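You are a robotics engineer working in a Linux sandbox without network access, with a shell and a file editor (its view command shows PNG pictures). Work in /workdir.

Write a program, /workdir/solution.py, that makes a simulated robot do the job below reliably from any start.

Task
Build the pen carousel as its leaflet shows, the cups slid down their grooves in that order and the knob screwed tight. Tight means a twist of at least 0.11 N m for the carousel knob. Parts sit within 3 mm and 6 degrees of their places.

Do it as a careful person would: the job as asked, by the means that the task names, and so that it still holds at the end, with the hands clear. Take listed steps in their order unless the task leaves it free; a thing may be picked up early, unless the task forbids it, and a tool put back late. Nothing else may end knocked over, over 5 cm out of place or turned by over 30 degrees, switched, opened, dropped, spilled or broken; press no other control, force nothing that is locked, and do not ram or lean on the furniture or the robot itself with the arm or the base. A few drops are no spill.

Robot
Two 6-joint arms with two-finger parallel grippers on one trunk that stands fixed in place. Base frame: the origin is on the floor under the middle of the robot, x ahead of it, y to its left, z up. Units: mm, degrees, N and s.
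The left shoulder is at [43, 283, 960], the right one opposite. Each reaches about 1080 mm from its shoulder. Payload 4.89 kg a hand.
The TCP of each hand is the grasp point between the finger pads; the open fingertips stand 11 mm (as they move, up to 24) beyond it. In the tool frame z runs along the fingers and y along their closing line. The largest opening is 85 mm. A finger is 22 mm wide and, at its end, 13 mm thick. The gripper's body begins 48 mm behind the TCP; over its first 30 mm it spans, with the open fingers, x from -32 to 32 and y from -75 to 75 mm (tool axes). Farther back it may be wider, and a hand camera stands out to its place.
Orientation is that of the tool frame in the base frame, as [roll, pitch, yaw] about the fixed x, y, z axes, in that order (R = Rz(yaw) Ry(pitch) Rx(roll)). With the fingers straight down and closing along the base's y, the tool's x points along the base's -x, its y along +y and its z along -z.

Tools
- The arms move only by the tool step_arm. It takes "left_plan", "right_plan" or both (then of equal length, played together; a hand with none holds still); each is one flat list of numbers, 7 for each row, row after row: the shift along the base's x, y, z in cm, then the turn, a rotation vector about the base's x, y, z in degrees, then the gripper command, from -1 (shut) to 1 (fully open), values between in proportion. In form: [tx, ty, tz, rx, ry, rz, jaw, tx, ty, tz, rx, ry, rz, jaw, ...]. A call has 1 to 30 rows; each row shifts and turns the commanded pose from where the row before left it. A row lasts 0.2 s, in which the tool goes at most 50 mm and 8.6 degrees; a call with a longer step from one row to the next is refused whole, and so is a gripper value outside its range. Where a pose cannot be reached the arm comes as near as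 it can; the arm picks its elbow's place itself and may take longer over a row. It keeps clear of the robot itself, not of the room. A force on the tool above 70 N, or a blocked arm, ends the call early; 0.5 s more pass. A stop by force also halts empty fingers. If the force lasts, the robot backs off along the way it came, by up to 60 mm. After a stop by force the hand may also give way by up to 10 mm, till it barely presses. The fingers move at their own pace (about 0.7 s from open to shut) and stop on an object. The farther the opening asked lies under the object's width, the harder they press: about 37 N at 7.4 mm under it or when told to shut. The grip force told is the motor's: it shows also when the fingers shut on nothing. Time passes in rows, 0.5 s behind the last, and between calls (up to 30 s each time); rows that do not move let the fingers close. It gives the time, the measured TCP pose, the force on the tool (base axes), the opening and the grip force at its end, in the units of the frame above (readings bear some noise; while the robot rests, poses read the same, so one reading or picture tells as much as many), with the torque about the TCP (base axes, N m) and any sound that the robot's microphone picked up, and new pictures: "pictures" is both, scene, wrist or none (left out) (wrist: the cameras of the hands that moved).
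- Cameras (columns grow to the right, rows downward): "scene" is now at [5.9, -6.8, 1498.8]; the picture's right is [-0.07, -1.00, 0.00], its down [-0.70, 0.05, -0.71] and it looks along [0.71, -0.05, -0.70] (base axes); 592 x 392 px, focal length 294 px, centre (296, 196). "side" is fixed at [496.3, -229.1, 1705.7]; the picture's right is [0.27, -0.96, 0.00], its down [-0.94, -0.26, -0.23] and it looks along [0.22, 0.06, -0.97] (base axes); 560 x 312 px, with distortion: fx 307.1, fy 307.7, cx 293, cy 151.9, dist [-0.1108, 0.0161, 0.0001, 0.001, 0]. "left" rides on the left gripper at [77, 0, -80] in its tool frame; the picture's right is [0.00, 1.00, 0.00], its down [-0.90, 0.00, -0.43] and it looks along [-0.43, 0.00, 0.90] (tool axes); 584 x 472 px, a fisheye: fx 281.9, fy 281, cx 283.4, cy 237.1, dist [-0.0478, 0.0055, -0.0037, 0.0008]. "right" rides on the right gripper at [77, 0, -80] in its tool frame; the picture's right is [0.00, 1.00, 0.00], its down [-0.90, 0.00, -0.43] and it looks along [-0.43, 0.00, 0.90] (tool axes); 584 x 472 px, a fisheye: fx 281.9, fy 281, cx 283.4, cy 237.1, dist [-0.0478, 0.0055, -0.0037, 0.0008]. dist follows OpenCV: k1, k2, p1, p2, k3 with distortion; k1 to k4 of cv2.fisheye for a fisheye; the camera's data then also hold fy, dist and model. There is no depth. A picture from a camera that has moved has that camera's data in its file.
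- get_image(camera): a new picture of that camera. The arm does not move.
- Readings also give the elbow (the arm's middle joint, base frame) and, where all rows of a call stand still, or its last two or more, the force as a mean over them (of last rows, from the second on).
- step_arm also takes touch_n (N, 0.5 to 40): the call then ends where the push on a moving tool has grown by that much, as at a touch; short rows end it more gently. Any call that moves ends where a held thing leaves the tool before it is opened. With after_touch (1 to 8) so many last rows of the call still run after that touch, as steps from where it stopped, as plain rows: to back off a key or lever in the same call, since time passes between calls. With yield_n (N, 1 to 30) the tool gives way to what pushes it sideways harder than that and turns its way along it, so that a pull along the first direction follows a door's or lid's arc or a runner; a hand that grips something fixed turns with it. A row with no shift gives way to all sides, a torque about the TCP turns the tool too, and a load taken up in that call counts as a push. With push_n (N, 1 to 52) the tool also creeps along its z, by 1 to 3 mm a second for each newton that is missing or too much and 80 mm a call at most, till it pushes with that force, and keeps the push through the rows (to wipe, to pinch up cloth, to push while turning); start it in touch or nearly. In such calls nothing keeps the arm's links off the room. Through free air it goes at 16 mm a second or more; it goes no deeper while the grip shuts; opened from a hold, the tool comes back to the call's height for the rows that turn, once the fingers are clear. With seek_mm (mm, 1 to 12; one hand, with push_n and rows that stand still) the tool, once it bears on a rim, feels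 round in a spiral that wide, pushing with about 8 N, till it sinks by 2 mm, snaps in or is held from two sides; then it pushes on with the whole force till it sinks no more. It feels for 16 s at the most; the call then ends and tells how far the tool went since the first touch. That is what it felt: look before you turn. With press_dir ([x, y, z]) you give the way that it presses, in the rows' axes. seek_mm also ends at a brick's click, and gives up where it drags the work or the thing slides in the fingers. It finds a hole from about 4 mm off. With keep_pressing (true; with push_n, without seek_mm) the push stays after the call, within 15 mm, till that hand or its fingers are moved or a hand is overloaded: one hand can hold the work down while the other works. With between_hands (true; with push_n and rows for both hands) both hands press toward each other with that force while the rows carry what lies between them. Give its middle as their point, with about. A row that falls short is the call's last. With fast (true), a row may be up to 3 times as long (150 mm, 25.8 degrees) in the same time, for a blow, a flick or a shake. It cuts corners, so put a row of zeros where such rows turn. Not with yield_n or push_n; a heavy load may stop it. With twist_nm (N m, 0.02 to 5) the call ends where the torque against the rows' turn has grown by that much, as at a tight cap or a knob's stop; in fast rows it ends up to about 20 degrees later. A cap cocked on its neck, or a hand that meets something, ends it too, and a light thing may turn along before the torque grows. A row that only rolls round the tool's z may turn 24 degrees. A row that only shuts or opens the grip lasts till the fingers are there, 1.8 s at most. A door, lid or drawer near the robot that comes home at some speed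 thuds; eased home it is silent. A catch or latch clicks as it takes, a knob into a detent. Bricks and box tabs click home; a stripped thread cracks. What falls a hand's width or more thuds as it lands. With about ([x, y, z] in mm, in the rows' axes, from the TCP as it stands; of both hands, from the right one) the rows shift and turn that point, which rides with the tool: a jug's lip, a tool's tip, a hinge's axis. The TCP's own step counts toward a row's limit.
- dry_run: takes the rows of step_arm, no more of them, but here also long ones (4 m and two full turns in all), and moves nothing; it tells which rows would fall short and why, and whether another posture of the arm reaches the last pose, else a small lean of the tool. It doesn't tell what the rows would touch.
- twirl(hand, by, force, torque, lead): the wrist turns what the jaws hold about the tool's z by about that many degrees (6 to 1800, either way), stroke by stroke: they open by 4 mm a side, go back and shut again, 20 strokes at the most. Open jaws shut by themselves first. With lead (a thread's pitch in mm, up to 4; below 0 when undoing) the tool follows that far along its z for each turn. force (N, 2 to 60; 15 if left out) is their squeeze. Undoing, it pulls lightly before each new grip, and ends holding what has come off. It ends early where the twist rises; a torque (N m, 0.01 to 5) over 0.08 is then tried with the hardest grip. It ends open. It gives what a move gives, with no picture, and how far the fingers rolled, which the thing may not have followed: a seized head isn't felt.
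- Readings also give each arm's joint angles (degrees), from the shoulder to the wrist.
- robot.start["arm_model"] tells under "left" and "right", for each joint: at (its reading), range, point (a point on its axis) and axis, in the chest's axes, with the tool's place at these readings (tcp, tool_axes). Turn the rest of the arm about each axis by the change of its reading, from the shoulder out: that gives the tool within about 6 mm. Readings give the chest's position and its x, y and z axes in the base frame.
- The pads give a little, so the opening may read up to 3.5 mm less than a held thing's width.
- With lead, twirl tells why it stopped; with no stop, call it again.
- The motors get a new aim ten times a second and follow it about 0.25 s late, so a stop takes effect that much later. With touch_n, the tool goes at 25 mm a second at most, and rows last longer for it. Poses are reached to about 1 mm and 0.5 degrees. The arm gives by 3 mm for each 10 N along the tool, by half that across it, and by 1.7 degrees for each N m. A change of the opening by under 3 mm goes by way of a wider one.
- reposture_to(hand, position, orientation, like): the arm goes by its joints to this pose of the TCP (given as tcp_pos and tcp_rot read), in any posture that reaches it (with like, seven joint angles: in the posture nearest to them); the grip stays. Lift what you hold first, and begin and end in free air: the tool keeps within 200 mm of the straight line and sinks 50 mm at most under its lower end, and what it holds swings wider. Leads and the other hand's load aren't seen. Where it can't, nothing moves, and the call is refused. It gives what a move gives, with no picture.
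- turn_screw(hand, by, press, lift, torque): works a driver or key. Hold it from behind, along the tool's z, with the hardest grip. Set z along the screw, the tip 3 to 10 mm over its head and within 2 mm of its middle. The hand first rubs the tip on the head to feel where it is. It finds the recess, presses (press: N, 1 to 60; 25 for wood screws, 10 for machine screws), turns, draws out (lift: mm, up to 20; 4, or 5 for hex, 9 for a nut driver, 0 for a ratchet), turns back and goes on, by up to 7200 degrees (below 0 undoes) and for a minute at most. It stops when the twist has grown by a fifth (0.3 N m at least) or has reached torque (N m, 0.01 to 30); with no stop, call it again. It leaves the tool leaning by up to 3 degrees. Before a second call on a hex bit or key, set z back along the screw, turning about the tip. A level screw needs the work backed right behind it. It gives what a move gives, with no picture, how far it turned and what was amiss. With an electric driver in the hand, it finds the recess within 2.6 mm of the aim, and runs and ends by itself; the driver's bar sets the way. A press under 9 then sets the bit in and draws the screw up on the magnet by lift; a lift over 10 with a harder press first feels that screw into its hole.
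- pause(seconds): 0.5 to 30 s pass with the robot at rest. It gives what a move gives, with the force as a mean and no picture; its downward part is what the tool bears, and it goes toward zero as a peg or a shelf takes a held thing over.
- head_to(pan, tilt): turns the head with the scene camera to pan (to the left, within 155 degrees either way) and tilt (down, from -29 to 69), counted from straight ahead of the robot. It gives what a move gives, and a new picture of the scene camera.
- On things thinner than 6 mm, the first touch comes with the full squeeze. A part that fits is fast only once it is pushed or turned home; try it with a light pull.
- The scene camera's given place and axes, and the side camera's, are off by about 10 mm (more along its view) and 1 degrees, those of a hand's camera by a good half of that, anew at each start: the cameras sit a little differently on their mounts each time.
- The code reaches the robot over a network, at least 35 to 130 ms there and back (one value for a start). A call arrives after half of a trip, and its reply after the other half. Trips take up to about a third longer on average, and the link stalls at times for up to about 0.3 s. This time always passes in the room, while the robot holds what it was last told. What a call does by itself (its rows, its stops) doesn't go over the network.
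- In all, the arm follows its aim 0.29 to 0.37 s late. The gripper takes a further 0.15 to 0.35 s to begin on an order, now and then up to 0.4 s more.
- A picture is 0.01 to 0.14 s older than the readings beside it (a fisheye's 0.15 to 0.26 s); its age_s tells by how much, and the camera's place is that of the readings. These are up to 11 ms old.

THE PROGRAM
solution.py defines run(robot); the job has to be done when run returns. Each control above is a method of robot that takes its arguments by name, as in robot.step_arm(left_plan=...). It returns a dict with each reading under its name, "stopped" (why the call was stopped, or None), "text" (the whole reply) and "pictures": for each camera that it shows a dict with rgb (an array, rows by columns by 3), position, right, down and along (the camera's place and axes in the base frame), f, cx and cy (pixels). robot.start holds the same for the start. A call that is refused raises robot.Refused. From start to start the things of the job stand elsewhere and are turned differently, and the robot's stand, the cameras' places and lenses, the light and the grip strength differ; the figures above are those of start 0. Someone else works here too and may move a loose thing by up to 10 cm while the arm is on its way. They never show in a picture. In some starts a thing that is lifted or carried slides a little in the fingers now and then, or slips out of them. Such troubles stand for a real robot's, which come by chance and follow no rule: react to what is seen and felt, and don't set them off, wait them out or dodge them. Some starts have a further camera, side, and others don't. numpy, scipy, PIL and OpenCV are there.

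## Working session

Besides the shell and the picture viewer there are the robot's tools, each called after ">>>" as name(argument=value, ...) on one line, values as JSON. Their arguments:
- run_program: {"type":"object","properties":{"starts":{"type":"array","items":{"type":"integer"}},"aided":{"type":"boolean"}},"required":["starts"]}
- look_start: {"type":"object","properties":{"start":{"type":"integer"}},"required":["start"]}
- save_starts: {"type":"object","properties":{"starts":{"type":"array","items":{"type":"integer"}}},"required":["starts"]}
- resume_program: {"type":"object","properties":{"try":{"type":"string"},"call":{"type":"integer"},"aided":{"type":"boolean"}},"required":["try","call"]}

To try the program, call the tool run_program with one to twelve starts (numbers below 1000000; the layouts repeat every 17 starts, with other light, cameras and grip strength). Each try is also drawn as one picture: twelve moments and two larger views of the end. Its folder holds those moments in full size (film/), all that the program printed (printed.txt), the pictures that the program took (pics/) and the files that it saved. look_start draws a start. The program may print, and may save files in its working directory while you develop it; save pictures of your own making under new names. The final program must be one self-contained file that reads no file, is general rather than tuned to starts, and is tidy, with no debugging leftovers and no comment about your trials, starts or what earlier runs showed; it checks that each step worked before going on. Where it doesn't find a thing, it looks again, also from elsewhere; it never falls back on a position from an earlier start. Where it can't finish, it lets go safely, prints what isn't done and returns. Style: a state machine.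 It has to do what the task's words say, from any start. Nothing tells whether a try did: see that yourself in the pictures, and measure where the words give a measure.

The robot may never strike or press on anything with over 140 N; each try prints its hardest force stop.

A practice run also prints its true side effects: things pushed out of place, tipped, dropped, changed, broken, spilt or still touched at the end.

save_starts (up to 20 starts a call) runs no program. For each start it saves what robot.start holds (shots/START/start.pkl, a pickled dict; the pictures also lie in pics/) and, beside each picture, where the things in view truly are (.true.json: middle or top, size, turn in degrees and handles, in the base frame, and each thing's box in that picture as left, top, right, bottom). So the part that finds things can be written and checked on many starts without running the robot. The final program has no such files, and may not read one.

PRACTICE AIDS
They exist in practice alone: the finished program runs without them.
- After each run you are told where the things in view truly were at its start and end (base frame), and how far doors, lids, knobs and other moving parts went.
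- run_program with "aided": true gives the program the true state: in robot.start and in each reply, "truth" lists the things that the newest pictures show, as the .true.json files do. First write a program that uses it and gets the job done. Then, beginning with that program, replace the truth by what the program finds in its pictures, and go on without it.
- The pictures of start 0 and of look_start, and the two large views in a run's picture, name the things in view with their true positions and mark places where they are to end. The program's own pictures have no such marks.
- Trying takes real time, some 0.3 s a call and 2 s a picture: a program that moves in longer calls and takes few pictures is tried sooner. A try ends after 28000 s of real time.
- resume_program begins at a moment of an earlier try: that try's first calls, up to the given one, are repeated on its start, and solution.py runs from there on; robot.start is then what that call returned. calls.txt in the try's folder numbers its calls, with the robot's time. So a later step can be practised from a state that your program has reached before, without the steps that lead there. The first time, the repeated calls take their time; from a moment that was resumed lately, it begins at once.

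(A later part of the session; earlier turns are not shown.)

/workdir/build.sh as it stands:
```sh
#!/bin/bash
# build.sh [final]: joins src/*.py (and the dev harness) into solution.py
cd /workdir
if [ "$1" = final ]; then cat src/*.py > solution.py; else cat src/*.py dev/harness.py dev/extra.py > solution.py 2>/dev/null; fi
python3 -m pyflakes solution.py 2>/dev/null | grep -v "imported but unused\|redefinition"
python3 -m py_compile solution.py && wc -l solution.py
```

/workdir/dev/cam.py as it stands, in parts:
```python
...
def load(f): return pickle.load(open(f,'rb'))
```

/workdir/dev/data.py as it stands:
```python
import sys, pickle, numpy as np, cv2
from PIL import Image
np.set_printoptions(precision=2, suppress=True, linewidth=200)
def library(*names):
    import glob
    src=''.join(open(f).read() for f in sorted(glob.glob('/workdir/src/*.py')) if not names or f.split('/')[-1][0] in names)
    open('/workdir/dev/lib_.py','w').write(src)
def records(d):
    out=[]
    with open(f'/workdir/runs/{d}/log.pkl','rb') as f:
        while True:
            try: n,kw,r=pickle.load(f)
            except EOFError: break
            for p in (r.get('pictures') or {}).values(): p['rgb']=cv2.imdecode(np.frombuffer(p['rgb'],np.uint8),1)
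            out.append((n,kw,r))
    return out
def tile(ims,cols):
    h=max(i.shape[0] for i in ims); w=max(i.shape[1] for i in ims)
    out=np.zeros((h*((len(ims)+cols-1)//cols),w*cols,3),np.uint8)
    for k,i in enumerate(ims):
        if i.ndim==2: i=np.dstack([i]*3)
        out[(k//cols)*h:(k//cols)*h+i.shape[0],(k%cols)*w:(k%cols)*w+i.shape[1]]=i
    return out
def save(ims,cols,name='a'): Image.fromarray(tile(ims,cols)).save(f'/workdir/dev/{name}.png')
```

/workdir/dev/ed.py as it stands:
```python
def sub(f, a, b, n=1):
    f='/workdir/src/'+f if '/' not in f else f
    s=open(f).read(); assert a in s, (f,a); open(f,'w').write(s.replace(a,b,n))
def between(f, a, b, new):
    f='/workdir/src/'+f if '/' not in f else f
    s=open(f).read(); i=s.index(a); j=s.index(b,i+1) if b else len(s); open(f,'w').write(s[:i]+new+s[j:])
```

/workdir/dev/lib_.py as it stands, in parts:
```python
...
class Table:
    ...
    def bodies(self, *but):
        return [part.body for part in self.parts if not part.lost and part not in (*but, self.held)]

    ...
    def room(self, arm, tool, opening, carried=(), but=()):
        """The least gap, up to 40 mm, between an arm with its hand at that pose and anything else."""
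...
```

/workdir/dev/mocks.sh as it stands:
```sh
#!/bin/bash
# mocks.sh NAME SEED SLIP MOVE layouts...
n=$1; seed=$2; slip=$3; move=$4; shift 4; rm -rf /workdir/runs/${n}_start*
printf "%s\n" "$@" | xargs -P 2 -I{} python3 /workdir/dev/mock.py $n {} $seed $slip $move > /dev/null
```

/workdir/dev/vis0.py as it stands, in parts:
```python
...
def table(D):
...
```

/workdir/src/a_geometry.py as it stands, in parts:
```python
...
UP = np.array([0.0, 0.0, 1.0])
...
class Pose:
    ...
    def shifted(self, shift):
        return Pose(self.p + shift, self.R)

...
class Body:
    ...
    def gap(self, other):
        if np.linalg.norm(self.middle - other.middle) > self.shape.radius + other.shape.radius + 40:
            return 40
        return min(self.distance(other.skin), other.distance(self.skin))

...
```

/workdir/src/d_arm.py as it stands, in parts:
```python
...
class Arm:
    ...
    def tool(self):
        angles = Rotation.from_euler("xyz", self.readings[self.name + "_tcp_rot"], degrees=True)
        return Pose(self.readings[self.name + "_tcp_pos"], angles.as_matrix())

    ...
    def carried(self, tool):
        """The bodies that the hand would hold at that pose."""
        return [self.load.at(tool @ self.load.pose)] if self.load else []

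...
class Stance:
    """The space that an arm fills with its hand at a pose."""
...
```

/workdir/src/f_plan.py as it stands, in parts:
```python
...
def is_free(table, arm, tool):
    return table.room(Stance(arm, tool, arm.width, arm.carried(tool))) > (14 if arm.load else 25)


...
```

```bash
cd /workdir && PYTHONPATH=dev python3 - <<'E'
from ed import *
between('f_plan.py', 'def is_free(', 'def lowest_way', '''def is_free(table, arm, tool):
    """Whether there is room for the hand, and for its load even if that slides down in the fingers."""
    roomy = table.room(Stance(arm, tool, arm.width, arm.carried(tool))) > (14 if arm.load else 25)
    return roomy and all(load.gap(body) > 0 for load in arm.carried(tool.shifted(-18 * UP)) for body in table.bodies())


''')
E
: > dev/extra.py; ./build.sh
time FAST=1 BIG=0.03 timeout 560 dev/mocks.sh f27 1 0 0.3 0 2 6 9 12 13 14 15; grep -E "RESULT|LOWER|Traceback|COLLISION|no way|no free|UNREACH" runs/f27_*/trace.txt | cut -c1-160
```

```text
2010 solution.py
runs/f27_start17/trace.txt:RESULT ok
runs/f27_start19/trace.txt:RESULT ok
runs/f27_start23/trace.txt:RESULT ok
runs/f27_start26/trace.txt:RESULT ok
runs/f27_start29/trace.txt:RESULT ok
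runs/f27_start30/trace.txt:RESULT ok
runs/f27_start31/trace.txt:RESULT ok
runs/f27_start32/trace.txt:RESULT ok
real	3m32.091s
user	6m31.198s
sys	0m3.851s
```

>>> run_program(starts=[137,139,140,141,142,143,144,145,146,147,148,149], aided=false)

```text
start 137: the program ran to its end; ended at 822 s after 421 calls; force stops 0; side effects: none; picture: runs/026_start137/film.png
truly, at the start (base frame, mm): carousel foot middle [753.0, -27.0, 805.0], turned -94.0 degrees; bearing ring middle [617.0, -29.0, 734.0], turned 50.0 degrees; carousel turntable middle [833.0, 172.0, 786.0], turned -89.0 degrees; red pen cup middle [661.0, -270.0, 780.0], turned 118.0 degrees; yellow pen cup middle [639.0, -179.0, 774.0], turned 109.0 degrees; teal pen cup middle [804.0, -166.0, 768.0], turned 174.0 degrees; blue pen cup middle [892.0, -335.0, 762.0], turned -179.0 degrees; carousel knob middle [695.0, 158.0, 743.0], turned -102.0 degrees; teal washi tape roll middle [670.0, 300.0, 742.0], turned -90.0 degrees; yellow washi tape roll middle [780.0, 305.0, 737.0], turned -90.0 degrees
truly, at the end (base frame, mm): carousel foot middle [734.0, 27.0, 805.0], turned -99.0 degrees; bearing ring middle [733.0, 27.0, 750.0], turned 56.0 degrees; carousel turntable middle [733.0, 28.0, 811.0], turned -109.0 degrees; red pen cup middle [717.0, -18.0, 810.0], turned -109.0 degrees; yellow pen cup middle [779.0, 11.0, 804.0], turned -19.0 degrees; teal pen cup middle [749.0, 73.0, 798.0], turned 71.0 degrees; blue pen cup middle [687.0, 44.0, 792.0], turned 161.0 degrees; carousel knob middle [734.0, 27.0, 881.0], turned -6.0 degrees; tape spindle middle [730.0, 570.0, 783.0], turned -90.0 degrees; tape stand middle [710.0, 430.0, 761.0], turned -90.0 degrees;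 teal washi tape roll middle [670.0, 300.0, 742.0], turned -90.0 degrees
built 7 t 821.9

start 139: the program ran to its end; ended at 680 s after 311 calls; force stops 0; side effects: none; picture: runs/026_start139/film.png
truly, at the start (base frame, mm): carousel foot middle [730.0, -60.0, 805.0], turned -90.0 degrees; bearing ring middle [650.0, 61.0, 734.0], turned -102.0 degrees; carousel turntable middle [794.0, 136.0, 786.0], turned -87.0 degrees; red pen cup middle [745.0, -306.0, 780.0], turned 29.0 degrees; yellow pen cup middle [736.0, -196.0, 774.0], turned -98.0 degrees; teal pen cup middle [848.0, -152.0, 768.0], turned -11.0 degrees; blue pen cup middle [647.0, -297.0, 762.0], turned -112.0 degrees; carousel knob middle [850.0, -27.0, 743.0], turned -13.0 degrees; teal washi tape roll middle [670.0, 300.0, 742.0], turned -90.0 degrees; yellow washi tape roll middle [780.0, 305.0, 737.0], turned -90.0 degrees; tape stand middle [710.0, 430.0, 761.0], turned -90.0 degrees; pink washi tape roll middle [860.0, 390.0, 737.0], turned -90.0 degrees; blue washi tape roll middle [860.0, 475.0, 740.0], turned -90.0 degrees
truly, at the end (base frame, mm): carousel foot middle [730.0, -60.0, 805.0], turned -90.0 degrees; bearing ring middle [730.0, -60.0, 750.0], turned -92.0 degrees; carousel turntable middle [730.0, -60.0, 811.0], turned -108.0 degrees; red pen cup middle [745.0, -14.0, 810.0], turned 72.0 degrees; yellow pen cup middle [685.0, -45.0, 804.0], turned 162.0 degrees; teal pen cup middle [716.0, -106.0, 798.0], turned -108.0 degrees; blue pen cup middle [777.0, -75.0, 792.0], turned -17.0 degrees; carousel knob middle [730.0, -60.0, 881.0], turned -4.0 degrees; tape spindle middle [730.0, 570.0, 783.0], turned -90.0 degrees; tape stand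 middle [710.0, 430.0, 761.0], turned -90.0 degrees; teal washi tape roll middle [670.0, 300.0, 742.0], turned -90.0 degrees
built 7 t 679.9

start 140: the program ran to its end; ended at 758 s after 357 calls; force stops 0; side effects: none; picture: runs/026_start140/film.png
truly, at the start (base frame, mm): carousel foot middle [709.0, -62.0, 805.0], turned -86.0 degrees; bearing ring middle [892.0, -99.0, 734.0], turned 97.0 degrees; carousel turntable middle [751.0, 125.0, 786.0], turned -95.0 degrees; red pen cup middle [665.0, -233.0, 780.0], turned 69.0 degrees; yellow pen cup middle [764.0, -247.0, 774.0], turned -77.0 degrees; teal pen cup middle [834.0, -352.0, 768.0], turned 75.0 degrees; blue pen cup middle [856.0, -186.0, 762.0], turned 7.0 degrees; carousel knob middle [878.0, 86.0, 743.0], turned 51.0 degrees; teal washi tape roll middle [670.0, 300.0, 742.0], turned -90.0 degrees; yellow washi tape roll middle [780.0, 305.0, 737.0], turned -90.0 degrees; tape stand middle [710.0, 430.0, 761.0], turned -90.0 degrees
truly, at the end (base frame, mm): carousel foot middle [709.0, -62.0, 805.0], turned -87.0 degrees; bearing ring middle [709.0, -62.0, 750.0], turned 93.0 degrees; carousel turntable middle [708.0, -63.0, 811.0], turned -114.0 degrees; red pen cup middle [728.0, -19.0, 810.0], turned 66.0 degrees; yellow pen cup middle [663.0, -44.0, 804.0], turned 158.0 degrees; teal pen cup middle [689.0, -107.0, 798.0], turned -113.0 degrees; blue pen cup middle [752.0, -82.0, 792.0], turned -24.0 degrees; carousel knob middle [709.0, -62.0, 881.0], turned 169.0 degrees; tape spindle middle [730.0, 570.0, 783.0], turned -90.0 degrees; tape stand middle [710.0, 430.0, 761.0], turned -90.0 degrees; teal washi tape roll middle [670.0, 300.0, 742.0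], turned -90.0 degrees
built 7 t 757.5

start 141: the program ran to its end; ended at 616 s after 261 calls; force stops 0; side effects: none; picture: runs/026_start141/film.png
truly, at the start (base frame, mm): carousel foot middle [765.0, -78.0, 805.0], turned -105.0 degrees; bearing ring middle [619.0, 23.0, 734.0], turned 37.0 degrees; carousel turntable middle [782.0, 121.0, 786.0], turned -98.0 degrees; red pen cup middle [791.0, -388.0, 780.0], turned 141.0 degrees; yellow pen cup middle [898.0, -248.0, 774.0], turned 34.0 degrees; teal pen cup middle [790.0, -264.0, 768.0], turned -155.0 degrees; blue pen cup middle [683.0, -212.0, 762.0], turned 177.0 degrees; carousel knob middle [592.0, 219.0, 743.0], turned 59.0 degrees; teal washi tape roll middle [670.0, 300.0, 742.0], turned -90.0 degrees; yellow washi tape roll middle [780.0, 305.0, 737.0], turned -90.0 degrees; tape stand middle [710.0, 430.0, 761.0], turned -90.0 degrees; pink washi tape roll middle [860.0, 390.0, 737.0], turned -90.0 degrees; tape spindle middle [730.0, 570.0, 783.0], turned -90.0 degrees
truly, at the end (base frame, mm): carousel foot middle [765.0, -78.0, 805.0], turned -105.0 degrees; bearing ring middle [765.0, -77.0, 750.0], turned 45.0 degrees; carousel turntable middle [766.0, -78.0, 811.0], turned -120.0 degrees; red pen cup middle [789.0, -36.0, 810.0], turned 60.0 degrees; yellow pen cup middle [724.0, -55.0, 804.0], turned 150.0 degrees; teal pen cup middle [742.0, -120.0, 798.0], turned -120.0 degrees; blue pen cup middle [808.0, -102.0, 792.0], turned -29.0 degrees; carousel knob middle [765.0, -78.0, 881.0], turned 31.0 degrees; tape spindle middle [730.0, 570.0, 783.0], turned -90.0 degrees; tape stand middle [710.0, 430.0, 761.0], turned -90.0 degrees; teal washi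 tape roll middle [670.0, 300.0, 742.0], turned -90.0 degrees
built 7 t 616.2

start 142: the program ran to its end; ended at 753 s after 353 calls; force stops 0; side effects: none; picture: runs/026_start142/film.png
truly, at the start (base frame, mm): carousel foot middle [842.0, -115.0, 805.0], turned -90.0 degrees; bearing ring middle [726.0, 42.0, 734.0], turned 86.0 degrees; carousel turntable middle [918.0, 68.0, 786.0], turned -85.0 degrees; red pen cup middle [791.0, -375.0, 780.0], turned 133.0 degrees; yellow pen cup middle [712.0, -117.0, 774.0], turned -172.0 degrees; teal pen cup middle [895.0, -256.0, 768.0], turned -159.0 degrees; blue pen cup middle [800.0, -254.0, 762.0], turned -111.0 degrees; carousel knob middle [797.0, 118.0, 743.0], turned 96.0 degrees; teal washi tape roll middle [770.0, 250.0, 742.0], turned -90.0 degrees; tape stand middle [810.0, 380.0, 761.0], turned -90.0 degrees; yellow washi tape roll middle [880.0, 255.0, 737.0], turned -90.0 degrees; tape spindle middle [830.0, 520.0, 783.0], turned -90.0 degrees; pink washi tape roll middle [960.0, 340.0, 737.0], turned -90.0 degrees
truly, at the end (base frame, mm): carousel foot middle [815.0, -105.0, 805.0], turned -90.0 degrees; bearing ring middle [815.0, -105.0, 750.0], turned 89.0 degrees; carousel turntable middle [815.0, -105.0, 811.0], turned -107.0 degrees; red pen cup middle [861.0, -120.0, 810.0], turned -18.0 degrees; yellow pen cup middle [829.0, -58.0, 804.0], turned 74.0 degrees; teal pen cup middle [769.0, -91.0, 798.0], turned 163.0 degrees; blue pen cup middle [801.0, -151.0, 792.0], turned -108.0 degrees; carousel knob middle [815.0, -105.0, 881.0], turned -147.0 degrees
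built 7 t 752.6

start 143: the program ran to its end; ended at 654 s after 281 calls; force stops 0; side effects: none; picture: runs/026_start143/film.png
truly, at the start (base frame, mm): carousel foot middle [742.0, -74.0, 805.0], turned -91.0 degrees; bearing ring middle [849.0, -10.0, 734.0], turned 91.0 degrees; carousel turntable middle [795.0, 143.0, 786.0], turned 64.0 degrees; red pen cup middle [823.0, -341.0, 780.0], turned -112.0 degrees; yellow pen cup middle [718.0, -216.0, 774.0], turned -9.0 degrees; teal pen cup middle [889.0, -159.0, 768.0], turned 133.0 degrees; blue pen cup middle [612.0, -5.0, 762.0], turned 83.0 degrees; carousel knob middle [641.0, 213.0, 743.0], turned -39.0 degrees; teal washi tape roll middle [670.0, 300.0, 742.0], turned -90.0 degrees; yellow washi tape roll middle [780.0, 305.0, 737.0], turned -90.0 degrees; tape stand middle [710.0, 430.0, 761.0], turned -90.0 degrees; pink washi tape roll middle [860.0, 390.0, 737.0], turned -90.0 degrees; tape spindle middle [730.0, 570.0, 783.0], turned -90.0 degrees; blue washi tape roll middle [860.0, 475.0, 740.0], turned -90.0 degrees; spindle cap middle [850.0, 560.0, 739.0], turned -90.0 degrees; tape stand leaflet middle [1039.0, 430.0, 863.0], turned -90.0 degrees
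truly, at the end (base frame, mm): carousel foot middle [742.0, -74.0, 805.0], turned -91.0 degrees; bearing ring middle [742.0, -73.0, 750.0], turned 87.0 degrees; carousel turntable middle [743.0, -74.0, 811.0], turned 44.0 degrees; red pen cup middle [777.0, -108.0, 810.0], turned -46.0 degrees; yellow pen cup middle [777.0, -40.0, 804.0], turned 44.0 degrees; teal pen cup middle [709.0, -39.0, 798.0], turned 134.0 degrees; blue pen cup middle [708.0, -107.0, 792.0], turned -136.0 degrees; carousel knob middle [742.0, -74.0, 881.0], turned 34.0 degrees; tape spindle middle [730.0, 570.0, 783.0], turned -90.0 degrees; tape stand middle [710.0, 430.0, 761.0], turned -90.0 degrees; teal washi tape roll middle [670.0, 300.0, 742.0], turned -90.0 degrees
built 7 t 654.5

start 144: the program ran to its end; ended at 825 s after 407 calls; force stops 0; side effects: none; picture: runs/026_start144/film.png
truly, at the start (base frame, mm): carousel foot middle [839.0, -121.0, 805.0], turned 56.0 degrees; bearing ring middle [636.0, -55.0, 734.0], turned 85.0 degrees; carousel turntable middle [841.0, 130.0, 786.0], turned -180.0 degrees; red pen cup middle [800.0, -279.0, 780.0], turned -41.0 degrees; yellow pen cup middle [664.0, -208.0, 774.0], turned -49.0 degrees; teal pen cup middle [900.0, -453.0, 768.0], turned 68.0 degrees; blue pen cup middle [744.0, -417.0, 762.0], turned -102.0 degrees; carousel knob middle [625.0, 52.0, 743.0], turned 110.0 degrees; teal washi tape roll middle [670.0, 250.0, 742.0], turned -90.0 degrees; yellow washi tape roll middle [780.0, 255.0, 737.0], turned -90.0 degrees; tape stand middle [710.0, 380.0, 761.0], turned -90.0 degrees
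truly, at the end (base frame, mm): carousel foot middle [829.0, -129.0, 805.0], turned 50.0 degrees; bearing ring middle [828.0, -130.0, 750.0], turned 84.0 degrees; carousel turntable middle [829.0, -130.0, 811.0], turned 27.0 degrees; red pen cup middle [850.0, -173.0, 810.0], turned -63.0 degrees; yellow pen cup middle [872.0, -109.0, 804.0], turned 27.0 degrees; teal pen cup middle [807.0, -87.0, 798.0], turned 117.0 degrees; blue pen cup middle [785.0, -151.0, 792.0], turned -155.0 degrees; carousel knob middle [829.0, -129.0, 881.0], turned -168.0 degrees; tape spindle middle [730.0, 520.0, 783.0], turned -90.0 degrees; tape stand middle [710.0, 380.0, 761.0], turned -90.0 degrees
built 7 t 825.4

start 145: the program ran to its end; ended at 740 s after 334 calls; force stops 0; side effects: none; picture: runs/026_start145/film.png
truly, at the start (base frame, mm): carousel foot middle [749.0, -46.0, 805.0], turned -80.0 degrees; bearing ring middle [628.0, 76.0, 734.0], turned -78.0 degrees; carousel turntable middle [798.0, 149.0, 786.0], turned -96.0 degrees; red pen cup middle [881.0, -9.0, 780.0], turned -48.0 degrees; yellow pen cup middle [787.0, -333.0, 774.0], turned 29.0 degrees; teal pen cup middle [655.0, -261.0, 768.0], turned -99.0 degrees; blue pen cup middle [835.0, -217.0, 762.0], turned 79.0 degrees; carousel knob middle [665.0, 210.0, 743.0], turned -113.0 degrees; teal washi tape roll middle [670.0, 300.0, 742.0], turned -90.0 degrees; yellow washi tape roll middle [780.0, 305.0, 737.0], turned -90.0 degrees; tape stand middle [710.0, 430.0, 761.0], turned -90.0 degrees; pink washi tape roll middle [860.0, 390.0, 737.0], turned -90.0 degrees; tape spindle middle [730.0, 570.0, 783.0], turned -90.0 degrees
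truly, at the end (base frame, mm): carousel foot middle [749.0, -46.0, 805.0], turned -80.0 degrees; bearing ring middle [749.0, -46.0, 750.0], turned -105.0 degrees; carousel turntable middle [749.0, -46.0, 811.0], turned -121.0 degrees; red pen cup middle [791.0, -71.0, 810.0], turned -31.0 degrees; yellow pen cup middle [774.0, -5.0, 804.0], turned 59.0 degrees; teal pen cup middle [707.0, -22.0, 798.0], turned 150.0 degrees; blue pen cup middle [725.0, -88.0, 792.0], turned -121.0 degrees; carousel knob middle [749.0, -46.0, 881.0], turned 14.0 degrees; tape spindle middle [730.0, 570.0, 783.0], turned -90.0 degrees; tape stand middle [710.0, 430.0, 761.0], turned -90.0 degrees; teal washi tape roll middle [670.0, 300.0, 742.0], turned -90.0 degrees
built 7 t 740.3

start 146: the program ran to its end; ended at 656 s after 290 calls; force stops 0; side effects: none; picture: runs/026_start146/film.png
truly, at the start (base frame, mm): carousel foot middle [845.0, -143.0, 805.0], turned -67.0 degrees; bearing ring middle [637.0, 21.0, 734.0], turned 153.0 degrees; carousel turntable middle [782.0, 84.0, 786.0], turned -74.0 degrees; red pen cup middle [837.0, -307.0, 780.0], turned -60.0 degrees; yellow pen cup middle [627.0, 129.0, 774.0], turned 10.0 degrees; teal pen cup middle [674.0, -198.0, 768.0], turned 72.0 degrees; blue pen cup middle [691.0, -302.0, 762.0], turned 156.0 degrees; carousel knob middle [640.0, 223.0, 743.0], turned -158.0 degrees; teal washi tape roll middle [670.0, 300.0, 742.0], turned -90.0 degrees; yellow washi tape roll middle [780.0, 305.0, 737.0], turned -90.0 degrees; tape stand middle [710.0, 430.0, 761.0], turned -90.0 degrees; pink washi tape roll middle [860.0, 390.0, 737.0], turned -90.0 degrees; tape spindle middle [730.0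, 570.0, 783.0], turned -90.0 degrees; blue washi tape roll middle [860.0, 475.0, 740.0], turned -90.0 degrees
truly, at the end (base frame, mm): carousel foot middle [828.0, -139.0, 805.0], turned -68.0 degrees; bearing ring middle [827.0, -140.0, 750.0], turned 147.0 degrees; carousel turntable middle [828.0, -140.0, 811.0], turned -92.0 degrees; red pen cup middle [825.0, -188.0, 810.0], turned -92.0 degrees; yellow pen cup middle [876.0, -142.0, 804.0], turned -2.0 degrees; teal pen cup middle [830.0, -92.0, 798.0], turned 87.0 degrees; blue pen cup middle [779.0, -138.0, 792.0], turned 178.0 degrees; carousel knob middle [828.0, -139.0, 881.0], turned -80.0 degrees; tape spindle middle [730.0, 570.0, 783.0], turned -90.0 degrees; tape stand middle [710.0, 430.0, 761.0], turned -90.0 degrees; teal washi tape roll middle [670.0, 300.0, 742.0], turned -90.0 degrees
built 7 t 655.7

start 147: the program ran to its end; ended at 650 s after 276 calls; force stops 0; side effects: none; picture: runs/026_start147/film.png
truly, at the start (base frame, mm): carousel foot middle [662.0, -70.0, 805.0], turned 33.0 degrees; bearing ring middle [717.0, -248.0, 734.0], turned -177.0 degrees; carousel turntable middle [813.0, 152.0, 786.0], turned -158.0 degrees; red pen cup middle [829.0, -117.0, 780.0], turned -110.0 degrees; yellow pen cup middle [903.0, -223.0, 774.0], turned 104.0 degrees; teal pen cup middle [805.0, -310.0, 768.0], turned -131.0 degrees; blue pen cup middle [641.0, -254.0, 762.0], turned 120.0 degrees; carousel knob middle [665.0, 179.0, 743.0], turned -122.0 degrees; teal washi tape roll middle [670.0, 300.0, 742.0], turned -90.0 degrees; yellow washi tape roll middle [780.0, 305.0, 737.0], turned -90.0 degrees; tape stand middle [710.0, 430.0, 761.0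], turned -90.0 degrees; pink washi tape roll middle [860.0, 390.0, 737.0], turned -90.0 degrees
truly, at the end (base frame, mm): carousel foot middle [662.0, -70.0, 805.0], turned 31.0 degrees; bearing ring middle [662.0, -69.0, 750.0], turned 145.0 degrees; carousel turntable middle [662.0, -70.0, 811.0], turned 177.0 degrees; red pen cup middle [659.0, -118.0, 810.0], turned -93.0 degrees; yellow pen cup middle [711.0, -72.0, 804.0], turned -2.0 degrees; teal pen cup middle [665.0, -22.0, 798.0], turned 87.0 degrees; blue pen cup middle [614.0, -67.0, 792.0], turned 177.0 degrees; carousel knob middle [662.0, -70.0, 881.0], turned -18.0 degrees; tape spindle middle [730.0, 570.0, 783.0], turned -90.0 degrees; tape stand middle [710.0, 430.0, 761.0], turned -90.0 degrees; teal washi tape roll middle [670.0, 300.0, 742.0], turned -90.0 degrees
built 7 t 649.9

start 148: the program ran to its end; ended at 688 s after 295 calls; force stops 0; side effects: none; picture: runs/026_start148/film.png
truly, at the start (base frame, mm): carousel foot middle [730.0, -60.0, 805.0], turned -90.0 degrees; bearing ring middle [906.0, -113.0, 734.0], turned -145.0 degrees; carousel turntable middle [841.0, 122.0, 786.0], turned -91.0 degrees; red pen cup middle [652.0, -367.0, 780.0], turned 61.0 degrees; yellow pen cup middle [660.0, -226.0, 774.0], turned -62.0 degrees; teal pen cup middle [855.0, -203.0, 768.0], turned -77.0 degrees; blue pen cup middle [737.0, -398.0, 762.0], turned 8.0 degrees; carousel knob middle [625.0, 6.0, 743.0], turned 180.0 degrees; teal washi tape roll middle [670.0, 300.0, 742.0], turned -90.0 degrees; yellow washi tape roll middle [780.0, 305.0, 737.0], turned -90.0 degrees; tape stand middle [710.0, 430.0, 761.0], turned -90.0 degrees
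truly, at the end (base frame, mm): carousel foot middle [730.0, -60.0, 805.0], turned -91.0 degrees; bearing ring middle [730.0, -60.0, 750.0], turned -151.0 degrees; carousel turntable middle [730.0, -60.0, 811.0], turned -105.0 degrees; red pen cup middle [743.0, -13.0, 810.0], turned 75.0 degrees; yellow pen cup middle [684.0, -47.0, 804.0], turned 165.0 degrees; teal pen cup middle [717.0, -106.0, 798.0], turned -105.0 degrees; blue pen cup middle [777.0, -73.0, 792.0], turned -16.0 degrees; carousel knob middle [730.0, -60.0, 881.0], turned -68.0 degrees; tape spindle middle [730.0, 570.0, 783.0], turned -90.0 degrees; tape stand middle [710.0, 430.0, 761.0], turned -90.0 degrees; teal washi tape roll middle [670.0, 300.0, 742.0], turned -90.0 degrees
built 7 t 688.3

start 149: the program ran to its end; ended at 634 s after 275 calls; force stops 0; side effects: none; picture: runs/026_start149/film.png
truly, at the start (base frame, mm): carousel foot middle [790.0, -99.0, 805.0], turned 63.0 degrees; bearing ring middle [952.0, -19.0, 734.0], turned -2.0 degrees; carousel turntable middle [874.0, 106.0, 786.0], turned 177.0 degrees; red pen cup middle [851.0, -259.0, 780.0], turned 66.0 degrees; yellow pen cup middle [735.0, -391.0, 774.0], turned 110.0 degrees; teal pen cup middle [934.0, -356.0, 768.0], turned -83.0 degrees; blue pen cup middle [827.0, -346.0, 762.0], turned 80.0 degrees; carousel knob middle [738.0, 128.0, 743.0], turned 104.0 degrees; teal washi tape roll middle [720.0, 300.0, 742.0], turned -90.0 degrees
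truly, at the end (base frame, mm): carousel foot middle [790.0, -99.0, 805.0], turned 63.0 degrees; bearing ring middle [790.0, -99.0, 750.0], turned -11.0 degrees; carousel turntable middle [790.0, -99.0, 811.0], turned -180.0 degrees; red pen cup middle [790.0, -50.0, 810.0], turned 90.0 degrees; yellow pen cup middle [742.0, -99.0, 804.0], turned -180.0 degrees; teal pen cup middle [790.0, -147.0, 798.0], turned -90.0 degrees; blue pen cup middle [838.0, -99.0, 792.0], turned 0.0 degrees; carousel knob middle [790.0, -99.0, 881.0], turned 93.0 degrees; tape spindle middle [780.0, 570.0, 783.0], turned -90.0 degrees; tape stand middle [760.0, 430.0, 761.0], turned -90.0 degrees
built 7 t 633.6
```

```bash
cd /workdir; python3 dev/judge.py 026 | grep -v vantage | grep -v "mounts=True" | cut -c1-150 | head -90
```

```text
== 026_start137 END t=822 calls 
   55 # 58 ['heard: thud']
   55 carry: stopped in row 5 (right hand): the held thing left the tool; the commanded pose is now the measured one
   60 seated ring False [0.79 0.9 ] [-0.1  -0.01 -3.97  0.04 -0.06 -0.  ]
   73 The carousel is not where it was.
   156 mate: the red cup does not go on
   233 plan right red cup mounts=False cost 36 lean 3->3 roll 46->-116 from [750.  76. 822.] to [ 719. -155.  730.] cpu 0.2
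   probes ring:6.4 turn:6.8 red:1.5,0.1,0.3,0.4,0.0,0.1,0.3,0.3,-0.1,0.2 red:6.4 yell:5.8 teal:6.7 blue:6.5 knob:5.4 examine 4
== 026_start139 END t=680 calls 
   0 plan right knob mounts=False cost 33 lean 0->0 roll 117->127 from [850. -27. 730.] to [ 648. -200.  730.] cpu 7.5
   200 carry: stopped in row 5 (right hand): the held thing left the tool; the commanded pose is now the measured one
   204 seated teal cup False [0.8  0.72] [ 0.2   0.14  2.76  0.26 -0.22  0.87]
   probes ring:7.2 turn:6.5 red:7.6 yell:6.3 teal:6.9 blue:7.1 knob:6.0 examine 3
== 026_start140 END t=758 calls 
   53 carry: stopped in row 4 (right hand): the held thing left the tool; the commanded pose is now the measured one
   58 seated ring False [0.82 0.94] [ 0.03 -0.14 -4.36  0.08  0.05 -0.  ]
   203 carry: the teal cup does not sit in the fingers as it did
   probes ring:7.2 turn:7.0 red:9.0 yell:5.9 teal:0.7,5.5 blue:6.5 knob:1.5 examine 6
== 026_start141 END t=616 calls 
   probes ring:7.5 turn:7.0 red:6.5 yell:5.8 teal:7.3 blue:5.7 knob:5.4 examine 0
== 026_start142 END t=753 calls 
   0 plan right yellow cup mounts=False cost 36 lean 0->0 roll -95->73 from [ 709. -117.  729.] to [ 843. -321.  729.] cpu 1.8
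   66 plan right foot mounts=False cost 22 lean 0->0 roll -118->-119 from [ 842. -115.  729.] to [ 816. -104.  729.] cpu 0.9
   152 plan right red cup mounts=False cost 24 lean 0->0 roll 50->-99 from [ 791. -374.  729.] to [ 783. -369.  729.] cpu 1.1
   probes ring:7.8 turn:7.6 red:0.7,7.1 yell:5.2 teal:7.4 blue:5.4 knob:1.9 examine 2
== 026_start143 END t=654 calls 
   probes ring:5.5 turn:6.7 red:5.7 yell:6.2 teal:5.4 blue:5.5 knob:1.2 examine 3
== 026_start144 END t=825 calls 
   0 plan right foot mounts=False cost 21 lean 0->0 roll 63->63 from [ 838. -121.  729.] to [ 828. -128.  729.] cpu 1.0
   106 carry: the turntable does not sit in the fingers as it did
   113 plan right turntable mounts=False cost 23 lean 22->22 roll 75->102 from [741.   5. 902.] to [768. 100. 729.] cpu 0.2
   223 carry: the teal cup does not sit in the fingers as it did
   230 plan right teal cup mounts=False cost 6 lean 1->5 roll 103->96 from [801. -84. 799.] to [743.  31. 729.] cpu 0.4
   239 seated teal cup False [0.47 0.61] [ 0.46 -0.57 -1.09 -1.55  0.35  0.02]
   277 seated teal cup False [0.83 0.57] [ 0.32 -0.19 -2.37 -0.63 -0.37  0.64]
   305 mate: the blue cup does not sit in the fingers as it did
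   318 plan right blue cup mounts=False cost 38 lean 0->31 roll -161->-151 from [ 736. -180.  799.] to [ 705. -261.  729.] cpu 0.3
   probes ring:6.5 turn:7.7 red:8.6 yell:5.6 teal:5.8 blue:-0.8 blue:6.3 knob:1.4 examine 8
== 026_start145 END t=740 calls 
   155 carry: stopped in row 3 (right hand): the held thing left the tool; the commanded pose is now the measured one
   158 seated yellow cup False [0.82 0.83] [ 0.01  0.01  1.98 -0.47  0.1   0.53]
   172 plan right yellow cup mounts=False cost 144 lean 33->57 roll -45->-1 from [ 808. -361.  756.] to [ 817. -401.  730.] cpu 1.5
   probes ring:7.3 turn:7.2 red:5.1 yell:5.2 teal:6.3 blue:5.8 knob:5.8 examine 6
== 026_start146 END t=656 calls 
   0 plan right foot mounts=False cost 21 lean 0->0 roll -86->-87 from [ 846. -143.  729.] to [ 828. -140.  729.] cpu 1.0
   probes ring:8.4 turn:7.4 red:7.0 yell:7.4 teal:6.0 blue:6.2 knob:2.7 examine 2
== 026_start147 END t=650 calls 
   probes ring:6.8 turn:6.6 red:6.9 yell:5.5 teal:4.2 blue:4.6 knob:1.2 examine 3
== 026_start148 END t=688 calls 
   69 seated ring False [0.77 0.19] [-0.26  0.11  0.79  0.04  0.09 -0.  ]
   229 plan right knob mounts=False cost 66 lean 12->12 roll 152->103 from [625.   6. 729.] to [708. 100. 729.] cpu 9.1
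   probes ring:8.0 turn:6.8 red:5.7 yell:6.2 teal:6.5 blue:6.8 knob:2.1 examine 2
== 026_start149 END t=634 calls 
   probes ring:7.2 turn:7.4 red:5.1 yell:6.0 teal:5.8 blue:5.3 knob:5.9 examine 4
```

```bash
cd /workdir && awk '/^\[5[0-9] /{p=1} /^\[2[4-9][0-9] /{p=0} p' runs/026_start137/trace.txt | grep -v "vantage" | cut -c1-170 | head -120
```

```text
[55 t=107] carry right ring
   # 58 ['heard: thud']
carry: stopped in row 5 (right hand): the held thing left the tool; the commanded pose is now the measured one
[58 t=114] recover right ring
[60 t=118] seek right ['ring']
   seated ring False [0.79 0.9 ] [-0.1  -0.01 -3.97  0.04 -0.06 -0.  ]
   track ring False [ 0.04 -1.  ] [656.69 -63.82 869.68]  
   locate ring True [653.97 -64.74 729.89] tilt 0  
   plan left ring mounts=True cost 24 lean 0->0 roll -106->-112 from [654. -65. 730.] to [753. -27. 746.] cpu 0.8
[62 t=119] approach right ring
   track ring True [0.76 0.83] [653.82 -64.77 729.99]  
[69 t=136] take left ring
   # 70 step_arm 5  [651.8, -65.3, 751.8] F [-0.2, -1.3, 0.3] M [0.01, 0.01, 0.02] 
[73 t=143] carry left ring
   load True [0.65 0.9 ] at [-0.08  0.13 23.68] step [-0.24  0.22  0.13  1.17 -1.    0.03] w 40.0 
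   track foot False [-0.09 -1.  ] [753.11 -26.64 729.71]  
The carousel is not where it was.
[80 t=152] seek left ['foot']
   load True [0.65 0.89] at [-1.02  0.23 24.98] step [-0.61 -0.73 -1.3  -1.98  2.38 -0.09] w 40.0 
   track foot False [-0.09 -1.  ] [753.11 -26.64 729.71]  
   locate foot True [733.51  27.07 730.  ] tilt 0  
   plan left ring mounts=True cost 2 lean 0->2 roll -111->-99 from [708. -26. 899.] to [734.  27. 746.] cpu 0.1
[82 t=154] carry left ring
   load True [0.61 0.89] at [-0.58  0.19 24.45] step [ 1.12  2.02  4.38  1.58 -0.7   0.06] w 40.0 
   track foot True [0.64 0.91] [733.43  27.18 729.78]  
[86 t=160] mate left ring
   load True [0.6  0.88] at [-0.51  0.19 24.39] step [ 1.11  1.92  3.31  4.03 -2.1  -0.02] w 40.0 
   track foot True [0.7  0.95] [733.34  27.15 729.88]  
   # 95 step_arm 2.5  [733.6, 27.9, 898.7] F [0.3, 0.1, -1.4] M [0.02, 0.0, 0.03] depth 6.4
[95 t=173] slide left ring
   # 96 step_arm 8  [732.7, 27.4, 837.8] F [3.4, -1.3, 0.4] M [-0.02, -0.04, 0.01] depth 67.3
[98 t=179] seek left ['ring']
   seated ring True [0.73 0.84] [-0.19  0.05 -0.17  0.16 -0.15 -0.  ]
The ring is in its place.
   plan left turntable mounts=True cost 26 lean 0->0 roll 84->80 from [833. 172. 730.] to [733.  27. 754.] cpu 1.2
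[100 t=180] approach left turntable
   track turntable True [0.78 0.71] [832.31 171.56 730.  ]  
[106 t=192] take left turntable
   # 107 step_arm 5  [833.0, 173.2, 827.3] F [0.8, 0.8, -0.2] M [0.0, 0.02, 0.04] 
[111 t=200] carry left turntable
   load True [0.76 0.66] at [ 0.87 -0.17 97.93] step [-0.36 -0.15  0.57  0.06 -0.02 -0.14] w 21.5 
   track foot True [0.66 0.89] [733.65  26.95 729.94]  
[118 t=209] mate left turntable
   load True [0.74 0.58] at [ 0.79 -0.17 98.02] step [ 0.04  0.07 -0.09 -0.02  0.01  0.02] w 21.5 
   track foot True [0.66 0.89] [733.65  26.94 729.93]  
   # 126 step_arm 2.5  [733.2, 28.0, 971.9] F [0.0, -0.6, -1.2] M [-0.02, 0.02, 0.0] depth 6.8
[126 t=222] slide left turntable
   # 127 step_arm 8  [733.4, 27.7, 854.6] F [0.1, -0.4, -1.3] M [-0.03, 0.01, 0.0] depth 124.1
   # 128 step_arm 8  [733.5, 27.6, 853.4] F [-0.9, -0.7, 3.7] M [0.02, -0.01, 0.02] depth 125.3
[130 t=233] seek left ['turntable']
   seated turntable True [0.78 0.58] [ 0.01 -0.01  0.23  0.05 -0.07  0.05]
The turntable is in its place.
[132 t=234] examine left []
   track red cup True [0.83 0.86] [ 660.34 -267.61  730.32]  [ 1.6 -1.3 -0.3 -1.8 -2.3 -3.4 -2.5 -3. ]
   plan right red cup mounts=True cost 15 lean 0->0 roll 117->48 from [ 660. -268.  730.] to [747.  76. 760.] cpu 0.1
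[137 t=242] approach left red cup
   track red cup True [0.77 0.84] [ 659.55 -267.95  730.24]  [ 2.  -1.3 -0.3 -1.8 -2.5 -3.7 -2.5 -3.3]
[144 t=258] take right red cup
   # 145 step_arm 5  [658.6, -267.7, 829.7] F [0.6, 0.8, 0.0] M [0.0, -0.03, 0.01] 
[149 t=266] carry right red cup
   load True [0.77 0.83] at [ -2.24   1.1  107.32] step [-1.61 -3.61  0.19 -3.28  0.98  1.62] w 50.0 
   track foot True [0.77 0.34] [732.96  26.89 730.11]  
[156 t=277] mate right red cup
   load True [0.78 0.84] at [ -2.43   1.2  107.31] step [ 0.    0.18  0.02  0.06 -0.08 -0.07] w 50.0 
   track foot True [0.73 0.48] [732.91  26.99 730.27]  
   # 167 step_arm 2.5 STOP [747.7, 79.2, 919.8] F [0.3, 0.8, 0.7] M [0.01, 0.0, -0.06] depth 1.5
   load True [0.79 0.83] at [ -2.67   1.11 105.52] step [ 0.16  0.28  1.78  0.56 -0.29 -0.12] w 50.0 
   track foot True [0.72 0.49] [733.04  27.04 730.2 ]  
   # 173 step_arm 2.5 STOP [747.8, 80.2, 919.4] F [0.3, 0.4, 0.4] M [-0.02, 0.03, -0.03] depth 0.1
   load True [0.78 0.83] at [ -2.93   1.04 105.53] step [ 0.14  0.24 -0.02  0.13 -0.07 -0.06] w 50.0 
   track foot True [0.73 0.49] [733.14  26.96 730.31]  
   # 179 step_arm 2.5 STOP [748.3, 81.2, 919.3] F [0.3, 0.2, 0.4] M [0.0, 0.0, 0.03] depth 0.3
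   load True [0.77 0.84] at [ -2.75   0.94 105.53] step [ 0.78 -2.34  0.01 -1.7  -0.37 -1.9 ] w 50.0 
   track foot True [0.73 0.49] [733.15  26.86 730.35]  
   # 186 step_arm 2.5 STOP [746.6, 81.1, 919.2] F [0.7, -0.6, 0.1] M [0.02, -0.06, 0.04] depth 0.4
   load True [0.8  0.84] at [ -2.91   0.98 105.53] step [ 0.01  0.14  0.    0.1  -0.03  0.13] w 50.0 
   track foot True [0.72 0.5 ] [732.99  26.86 730.35]  
   # 194 step_arm 2.5 STOP [748.2, 79.2, 919.5] F [0.1, -0.2, -0.5] M [-0.01, 0.01, 0.02] depth 0.0
   load True [0.78 0.83] at [ -2.78   0.97 105.52] step [-0.05 -0.08  0.01 -0.07  0.01  0.  ] w 50.0 
   track foot True [0.71 0.49] [732.96  26.89 730.25]  
   # 202 step_arm 2.5 STOP [746.6, 78.4, 919.4] F [-0.5, 0.4, 0.7] M [0.03, 0.05, -0.04] depth 0.1
   load True [0.78 0.84] at [ -2.79   0.98 105.62] step [ 0.01  0.   -0.09 -0.03 -0.01  0.01] w 50.0 
   track foot True [0.71 0.49] [732.99  26.93 730.42]  
   # 211 step_arm 2.5 STOP [745.6, 81.4, 919.3] F [0.1, 0.7, -0.8] M [0.03, -0.01, 0.01] depth 0.3
   load True [0.8  0.83] at [ -2.66   0.95 105.53] step [ 0.   -0.13  0.11 -0.04 -0.03 -0.06] w 50.0 
   track foot True [0.72 0.49] [733.08  26.86 730.38]  
   # 218 step_arm 2.5 STOP [750.0, 80.8, 919.2] F [-0.1, -0.6, 0.5] M [-0.02, -0.03, -0.01] depth 0.3
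   load True [0.78 0.84] at [ -2.83   1.04 105.6 ] step [-0.04  0.2  -0.1   0.09  0.02  0.11] w 50.0 
   track foot True [0.7  0.49] [732.86  27.   730.18]  
   # 225 step_arm 2.5 STOP [744.6, 78.7, 919.7] F [0.1, -0.6, 0.0] M [0.0, 0.01, -0.02] depth -0.1
   load True [0.79 0.84] at [ -2.9    0.95 105.54] step [ 0.11  0.03  0.06  0.02 -0.06 -0.13] w 50.0 
   track foot True [0.73 0.49] [733.05  26.86 730.46]  
   # 232 step_arm 2.5 STOP [750.1, 77.9, 919.4] F [-0.7, -0.1, -0.2] M [-0.01, 0.01, -0.02] depth 0.2
mate: the red cup does not go on
[233 t=370] recover right red cup
   plan right red cup mounts=False cost 36 lean 3->3 roll 46->-116 from [750.  76. 822.] to [ 719. -155.  730.] cpu 0.2
[233 t=370] carry right red cup
[236 t=380] set_down right red cup
   load True [0.8  0.84] at [ -0.02   0.18 109.6 ] step [ 0.1   3.2  -3.89  2.24 -0.25 -1.05] w 50.0 
   # 239 step_arm 5.08  [719.0, -154.4, 849.6] F [-0.2, -0.2, -0.8] M [0.0, 0.0, -0.02] depth 73.9
   # 240 step_arm 4.08 STOP [718.2, -155.5, 840.2] F [-0.1, 0.7, 0.2] M [0.02, -0.02, 0.04] depth 83.4
```

```bash
cd /workdir && awk '/^\[29[0-9] /{p=1} /^\[3[4-9][0-9] /{p=0} p' runs/026_start144/trace.txt | cut -c1-170 | head -50; cat dev/pics.py
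```

```text
[291 t=482] approach right blue cup
   track blue cup True [0.79 0.76] [ 743.84 -420.27  729.54]  [ 1.6 -1.3  0.  -1.1 -0.6 -3.4 -2.4 -3.8]
[295 t=487] take right blue cup
   # 296 step_arm 5  [742.6, -419.3, 794.2] F [0.2, -0.6, -0.5] M [0.0, 0.02, 0.02] 
[299 t=494] carry right blue cup
   load True [0.8  0.77] at [-0.41  0.03 63.39] step [-0.16 -0.32 -0.3  -0.14  0.33 -0.2 ] w 50.0 
   vantage load at [ 769. -163.  834.] goal [ 784. -154.  759.] from [ 744. -420.  730.]
   track foot True [0.83 0.52] [ 829.04 -129.71  730.05]  
[305 t=504] mate right blue cup
   load True [0.73 0.67] at [-0.12  0.08 63.17] step [ 0.28  0.1   0.22  0.04 -0.06  0.05] w 50.0 
   track foot True [0.85 0.59] [ 829.17 -129.78  730.05]  
   # 314 step_arm 2.5 STOP [783.5, -154.9, 877.6] F [1.0, 0.3, -0.5] M [0.01, 0.0, 0.05] depth -0.8
   load True [0.72 0.94] at [-53.36  -0.81  87.21] step [-1.8  -0.19 -0.86  0.08  1.26 -0.5 ] w 50.0 
mate: the blue cup does not sit in the fingers as it did
[318 t=517] recover right blue cup
   plan right blue cup mounts=False cost 38 lean 0->31 roll -161->-151 from [ 736. -180.  799.] to [ 705. -261.  729.] cpu 0.3
[318 t=517] carry right blue cup
[320 t=521] set_down right blue cup
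   load True [0.64 0.92] at [-51.19  -0.56  86.55] step [-0.03  4.25  1.73  1.07 -1.12  0.61] w 50.0 
   # 323 step_arm 5.56  [703.8, -259.9, 840.4] F [-0.6, 0.2, -0.7] M [0.0, 0.0, 0.0] depth 73.8
   # 324 step_arm 4.56  [704.0, -259.9, 827.1] F [0.0, -0.7, -0.5] M [0.03, 0.0, 0.01] depth 87.1
[326 t=530] seek right ['blue cup']
   seated blue cup False [ 0.09 -1.  ] [ 0.52 -0.71  0.05  0.95  0.05 -1.76]
   track blue cup False [-0.02 -1.  ] [ 704.07 -261.48  726.56]  [ 1.6 -1.3  0.  -1.1 -0.6 -3.4 -2.4 -3.8]
   locate blue cup True [ 740.27 -239.33  729.68] tilt 0  [ 0.  0.  0.  0. -1. -1. -1. -1.]
[328 t=531] examine right []
   track blue cup True [0.86 0.74] [ 739.98 -239.36  729.04]  [ 0.   0.  -0.6 -1.  -1.5 -2.4 -2.1 -1.5]
[332 t=540] examine right []
   track blue cup True [0.84 0.87] [ 739.11 -239.44  728.7 ]  [ 1.1 -0.6 -1.  -0.5 -1.  -2.6 -3.  -2.7]
   plan right blue cup mounts=True cost 32 lean 0->0 roll 16->19 from [ 739. -239.  729.] to [ 785. -154.  759.] cpu 0.1
[336 t=549] approach right blue cup
   track blue cup True [0.84 0.8 ] [ 739.69 -239.38  729.67]  [ 1.1 -1.6 -1.8 -0.7 -1.6 -3.4 -4.2 -4. ]
"""pics.py COLS RUN:i ...: pictures of several runs -> a.png"""
from data import *
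ims=[]; cache={}
for a in sys.argv[2:]:
    d,i=a.split(':'); rec=cache.setdefault(d,None) or records(d); cache[d]=rec; i=int(i)
    while not rec[i][2].get('pictures'): i+=1
    ims.append(list(rec[i][2]['pictures'].values())[0]['rgb'][::-1,::-1])
save(ims,int(sys.argv[1]))
```

```bash
cd /workdir/dev && cat views.py data.py | cut -c1-220; ls; ls -la ../runs/026_start137
```

```text
"""Rebuilds calibrated views of a recorded run: R = Replay('021_start0'); R.view(i); R.truth(i)"""
import sys, glob, os, time
sys.path.insert(0, '/workdir/dev')
from data import records, save, tile
exec(''.join(open(f).read() for f in sorted(glob.glob('/workdir/src/*.py'))))
np.set_printoptions(precision=2, suppress=True, linewidth=200)
TRUE_NAMES = {'foot': 'carousel foot', 'ring': 'bearing ring', 'turntable': 'carousel turntable', 'knob': 'carousel knob', **{c + ' cup': c + ' pen cup' for c in CUP_HEIGHTS}}
class Replay:
    def __init__(s, d):
        s.rec = records(d); s.readings = dict(s.rec[0][2])
        s.arms = {h: Arm(None, h, s.readings) for h in ('left', 'right')}; s.table = Table()
        s.shots = [i for i, r in enumerate(s.rec) if r[0] == 'get_image']
        s.table.calibrate([s.view(i) for i in s.shots[:10]], [a.mount for a in s.arms.values()])
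        s.part = {p.name: p for p in s.table.parts}
    def view(s, i):
        assert s.rec[i][0] == 'get_image', [k for k in s.shots if abs(k - i) < 8]
        h = s.rec[i][1]['camera']; s.readings.update(s.rec[i - 1][2]); a = s.arm = s.arms[h]
        return View(s.rec[i][2]['pictures'][h], a.tool, a.mount, a.width, s.table.height)
    def truth(s, i): return {t['name']: t for t in s.rec[i][2].get('truth') or []}
def draw(view, bodies, scale=2):
    im = cv2.resize(view.picture['rgb'], None, fx=scale, fy=scale, interpolation=cv2.INTER_CUBIC)
    for b in bodies:
        for p in view.outline(b)[1]: cv2.circle(im, tuple(((p + .5) * scale).astype(int)), 1, (255, 0, 255), -1)
    return im[::-1, ::-1]
import sys, pickle, numpy as np, cv2
from PIL import Image
np.set_printoptions(precision=2, suppress=True, linewidth=200)
def library(*names):
    import glob
    src=''.join(open(f).read() for f in sorted(glob.glob('/workdir/src/*.py')) if not names or f.split('/')[-1][0] in names)
    open('/workdir/dev/lib_.py','w').write(src)
def records(d):
    out=[]
    with open(f'/workdir/runs/{d}/log.pkl','rb') as f:
        while True:
            try: n,kw,r=pickle.load(f)
            except EOFError: break
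            for p in (r.get('pictures') or {}).values(): p['rgb']=cv2.imdecode(np.frombuffer(p['rgb'],np.uint8),1)
            out.append((n,kw,r))
    return out
def tile(ims,cols):
    h=max(i.shape[0] for i in ims); w=max(i.shape[1] for i in ims)
    out=np.zeros((h*((len(ims)+cols-1)//cols),w*cols,3),np.uint8)
    for k,i in enumerate(ims):
        if i.ndim==2: i=np.dstack([i]*3)
        out[(k//cols)*h:(k//cols)*h+i.shape[0],(k%cols)*w:(k%cols)*w+i.shape[1]]=i
    return out
def save(ims,cols,name='a'): Image.fromarray(tile(ims,cols)).save(f'/workdir/dev/{name}.png')
a.png
b.png
base.py
calls.py
cam.py
collect.py
common.py
data.py
dims.py
ed.py
extra.py
extra_doubt.py
extra_drop.py
extra_drop2.py
extra_knob.py
fit_left.png
fit_right.png
harness.py
judge.py
l.txt
lay.py
lay2.py
leaf.py
lib_.py
mock.py
mocks.sh
mount10.pkl
mount11.pkl
mount13.pkl
mount15.pkl
mount4.pkl
mount5.pkl
mount6.pkl
mount7.pkl
mount8.pkl
mount9.pkl
o1.txt
o2.txt
ov.py
pics.py
rec.py
replan.py
scenes0.png
scenes1.png
sh.py
shot.py
src_backup_021
src_backup_022
t_cl.py
t_col.py
t_det.py
t_dims.py
t_dims2.py
t_flip.py
t_hk.py
t_hk2.py
t_hk3.py
t_knob.py
t_lk.py
t_lk2.py
t_lk3.py
t_loc.py
t_open.py
t_tongue.py
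t_votes.py
tile.py
views.py
vis0.py
total 24444
drwxr-xr-x   4 agent agent     4096 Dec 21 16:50 .
drwxr-xr-x 174 agent agent     4096 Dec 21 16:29 ..
-rw-r--r--   1 agent agent     8539 Jan  1  1970 calls.txt
drwxr-xr-x   2 agent agent     4096 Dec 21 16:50 film
-rw-r--r--   1 agent agent  1307317 Jan  1  1970 film.png
-rw-r--r--   1 agent agent 23564001 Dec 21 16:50 log.pkl
drwxr-xr-x   2 agent agent     4096 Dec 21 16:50 pics
-rw-r--r--   1 agent agent       16 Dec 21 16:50 printed.txt
-rw-r--r--   1 agent agent    99505 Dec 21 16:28 solution.py
-rw-r--r--   1 agent agent    15518 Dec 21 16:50 trace.txt
```

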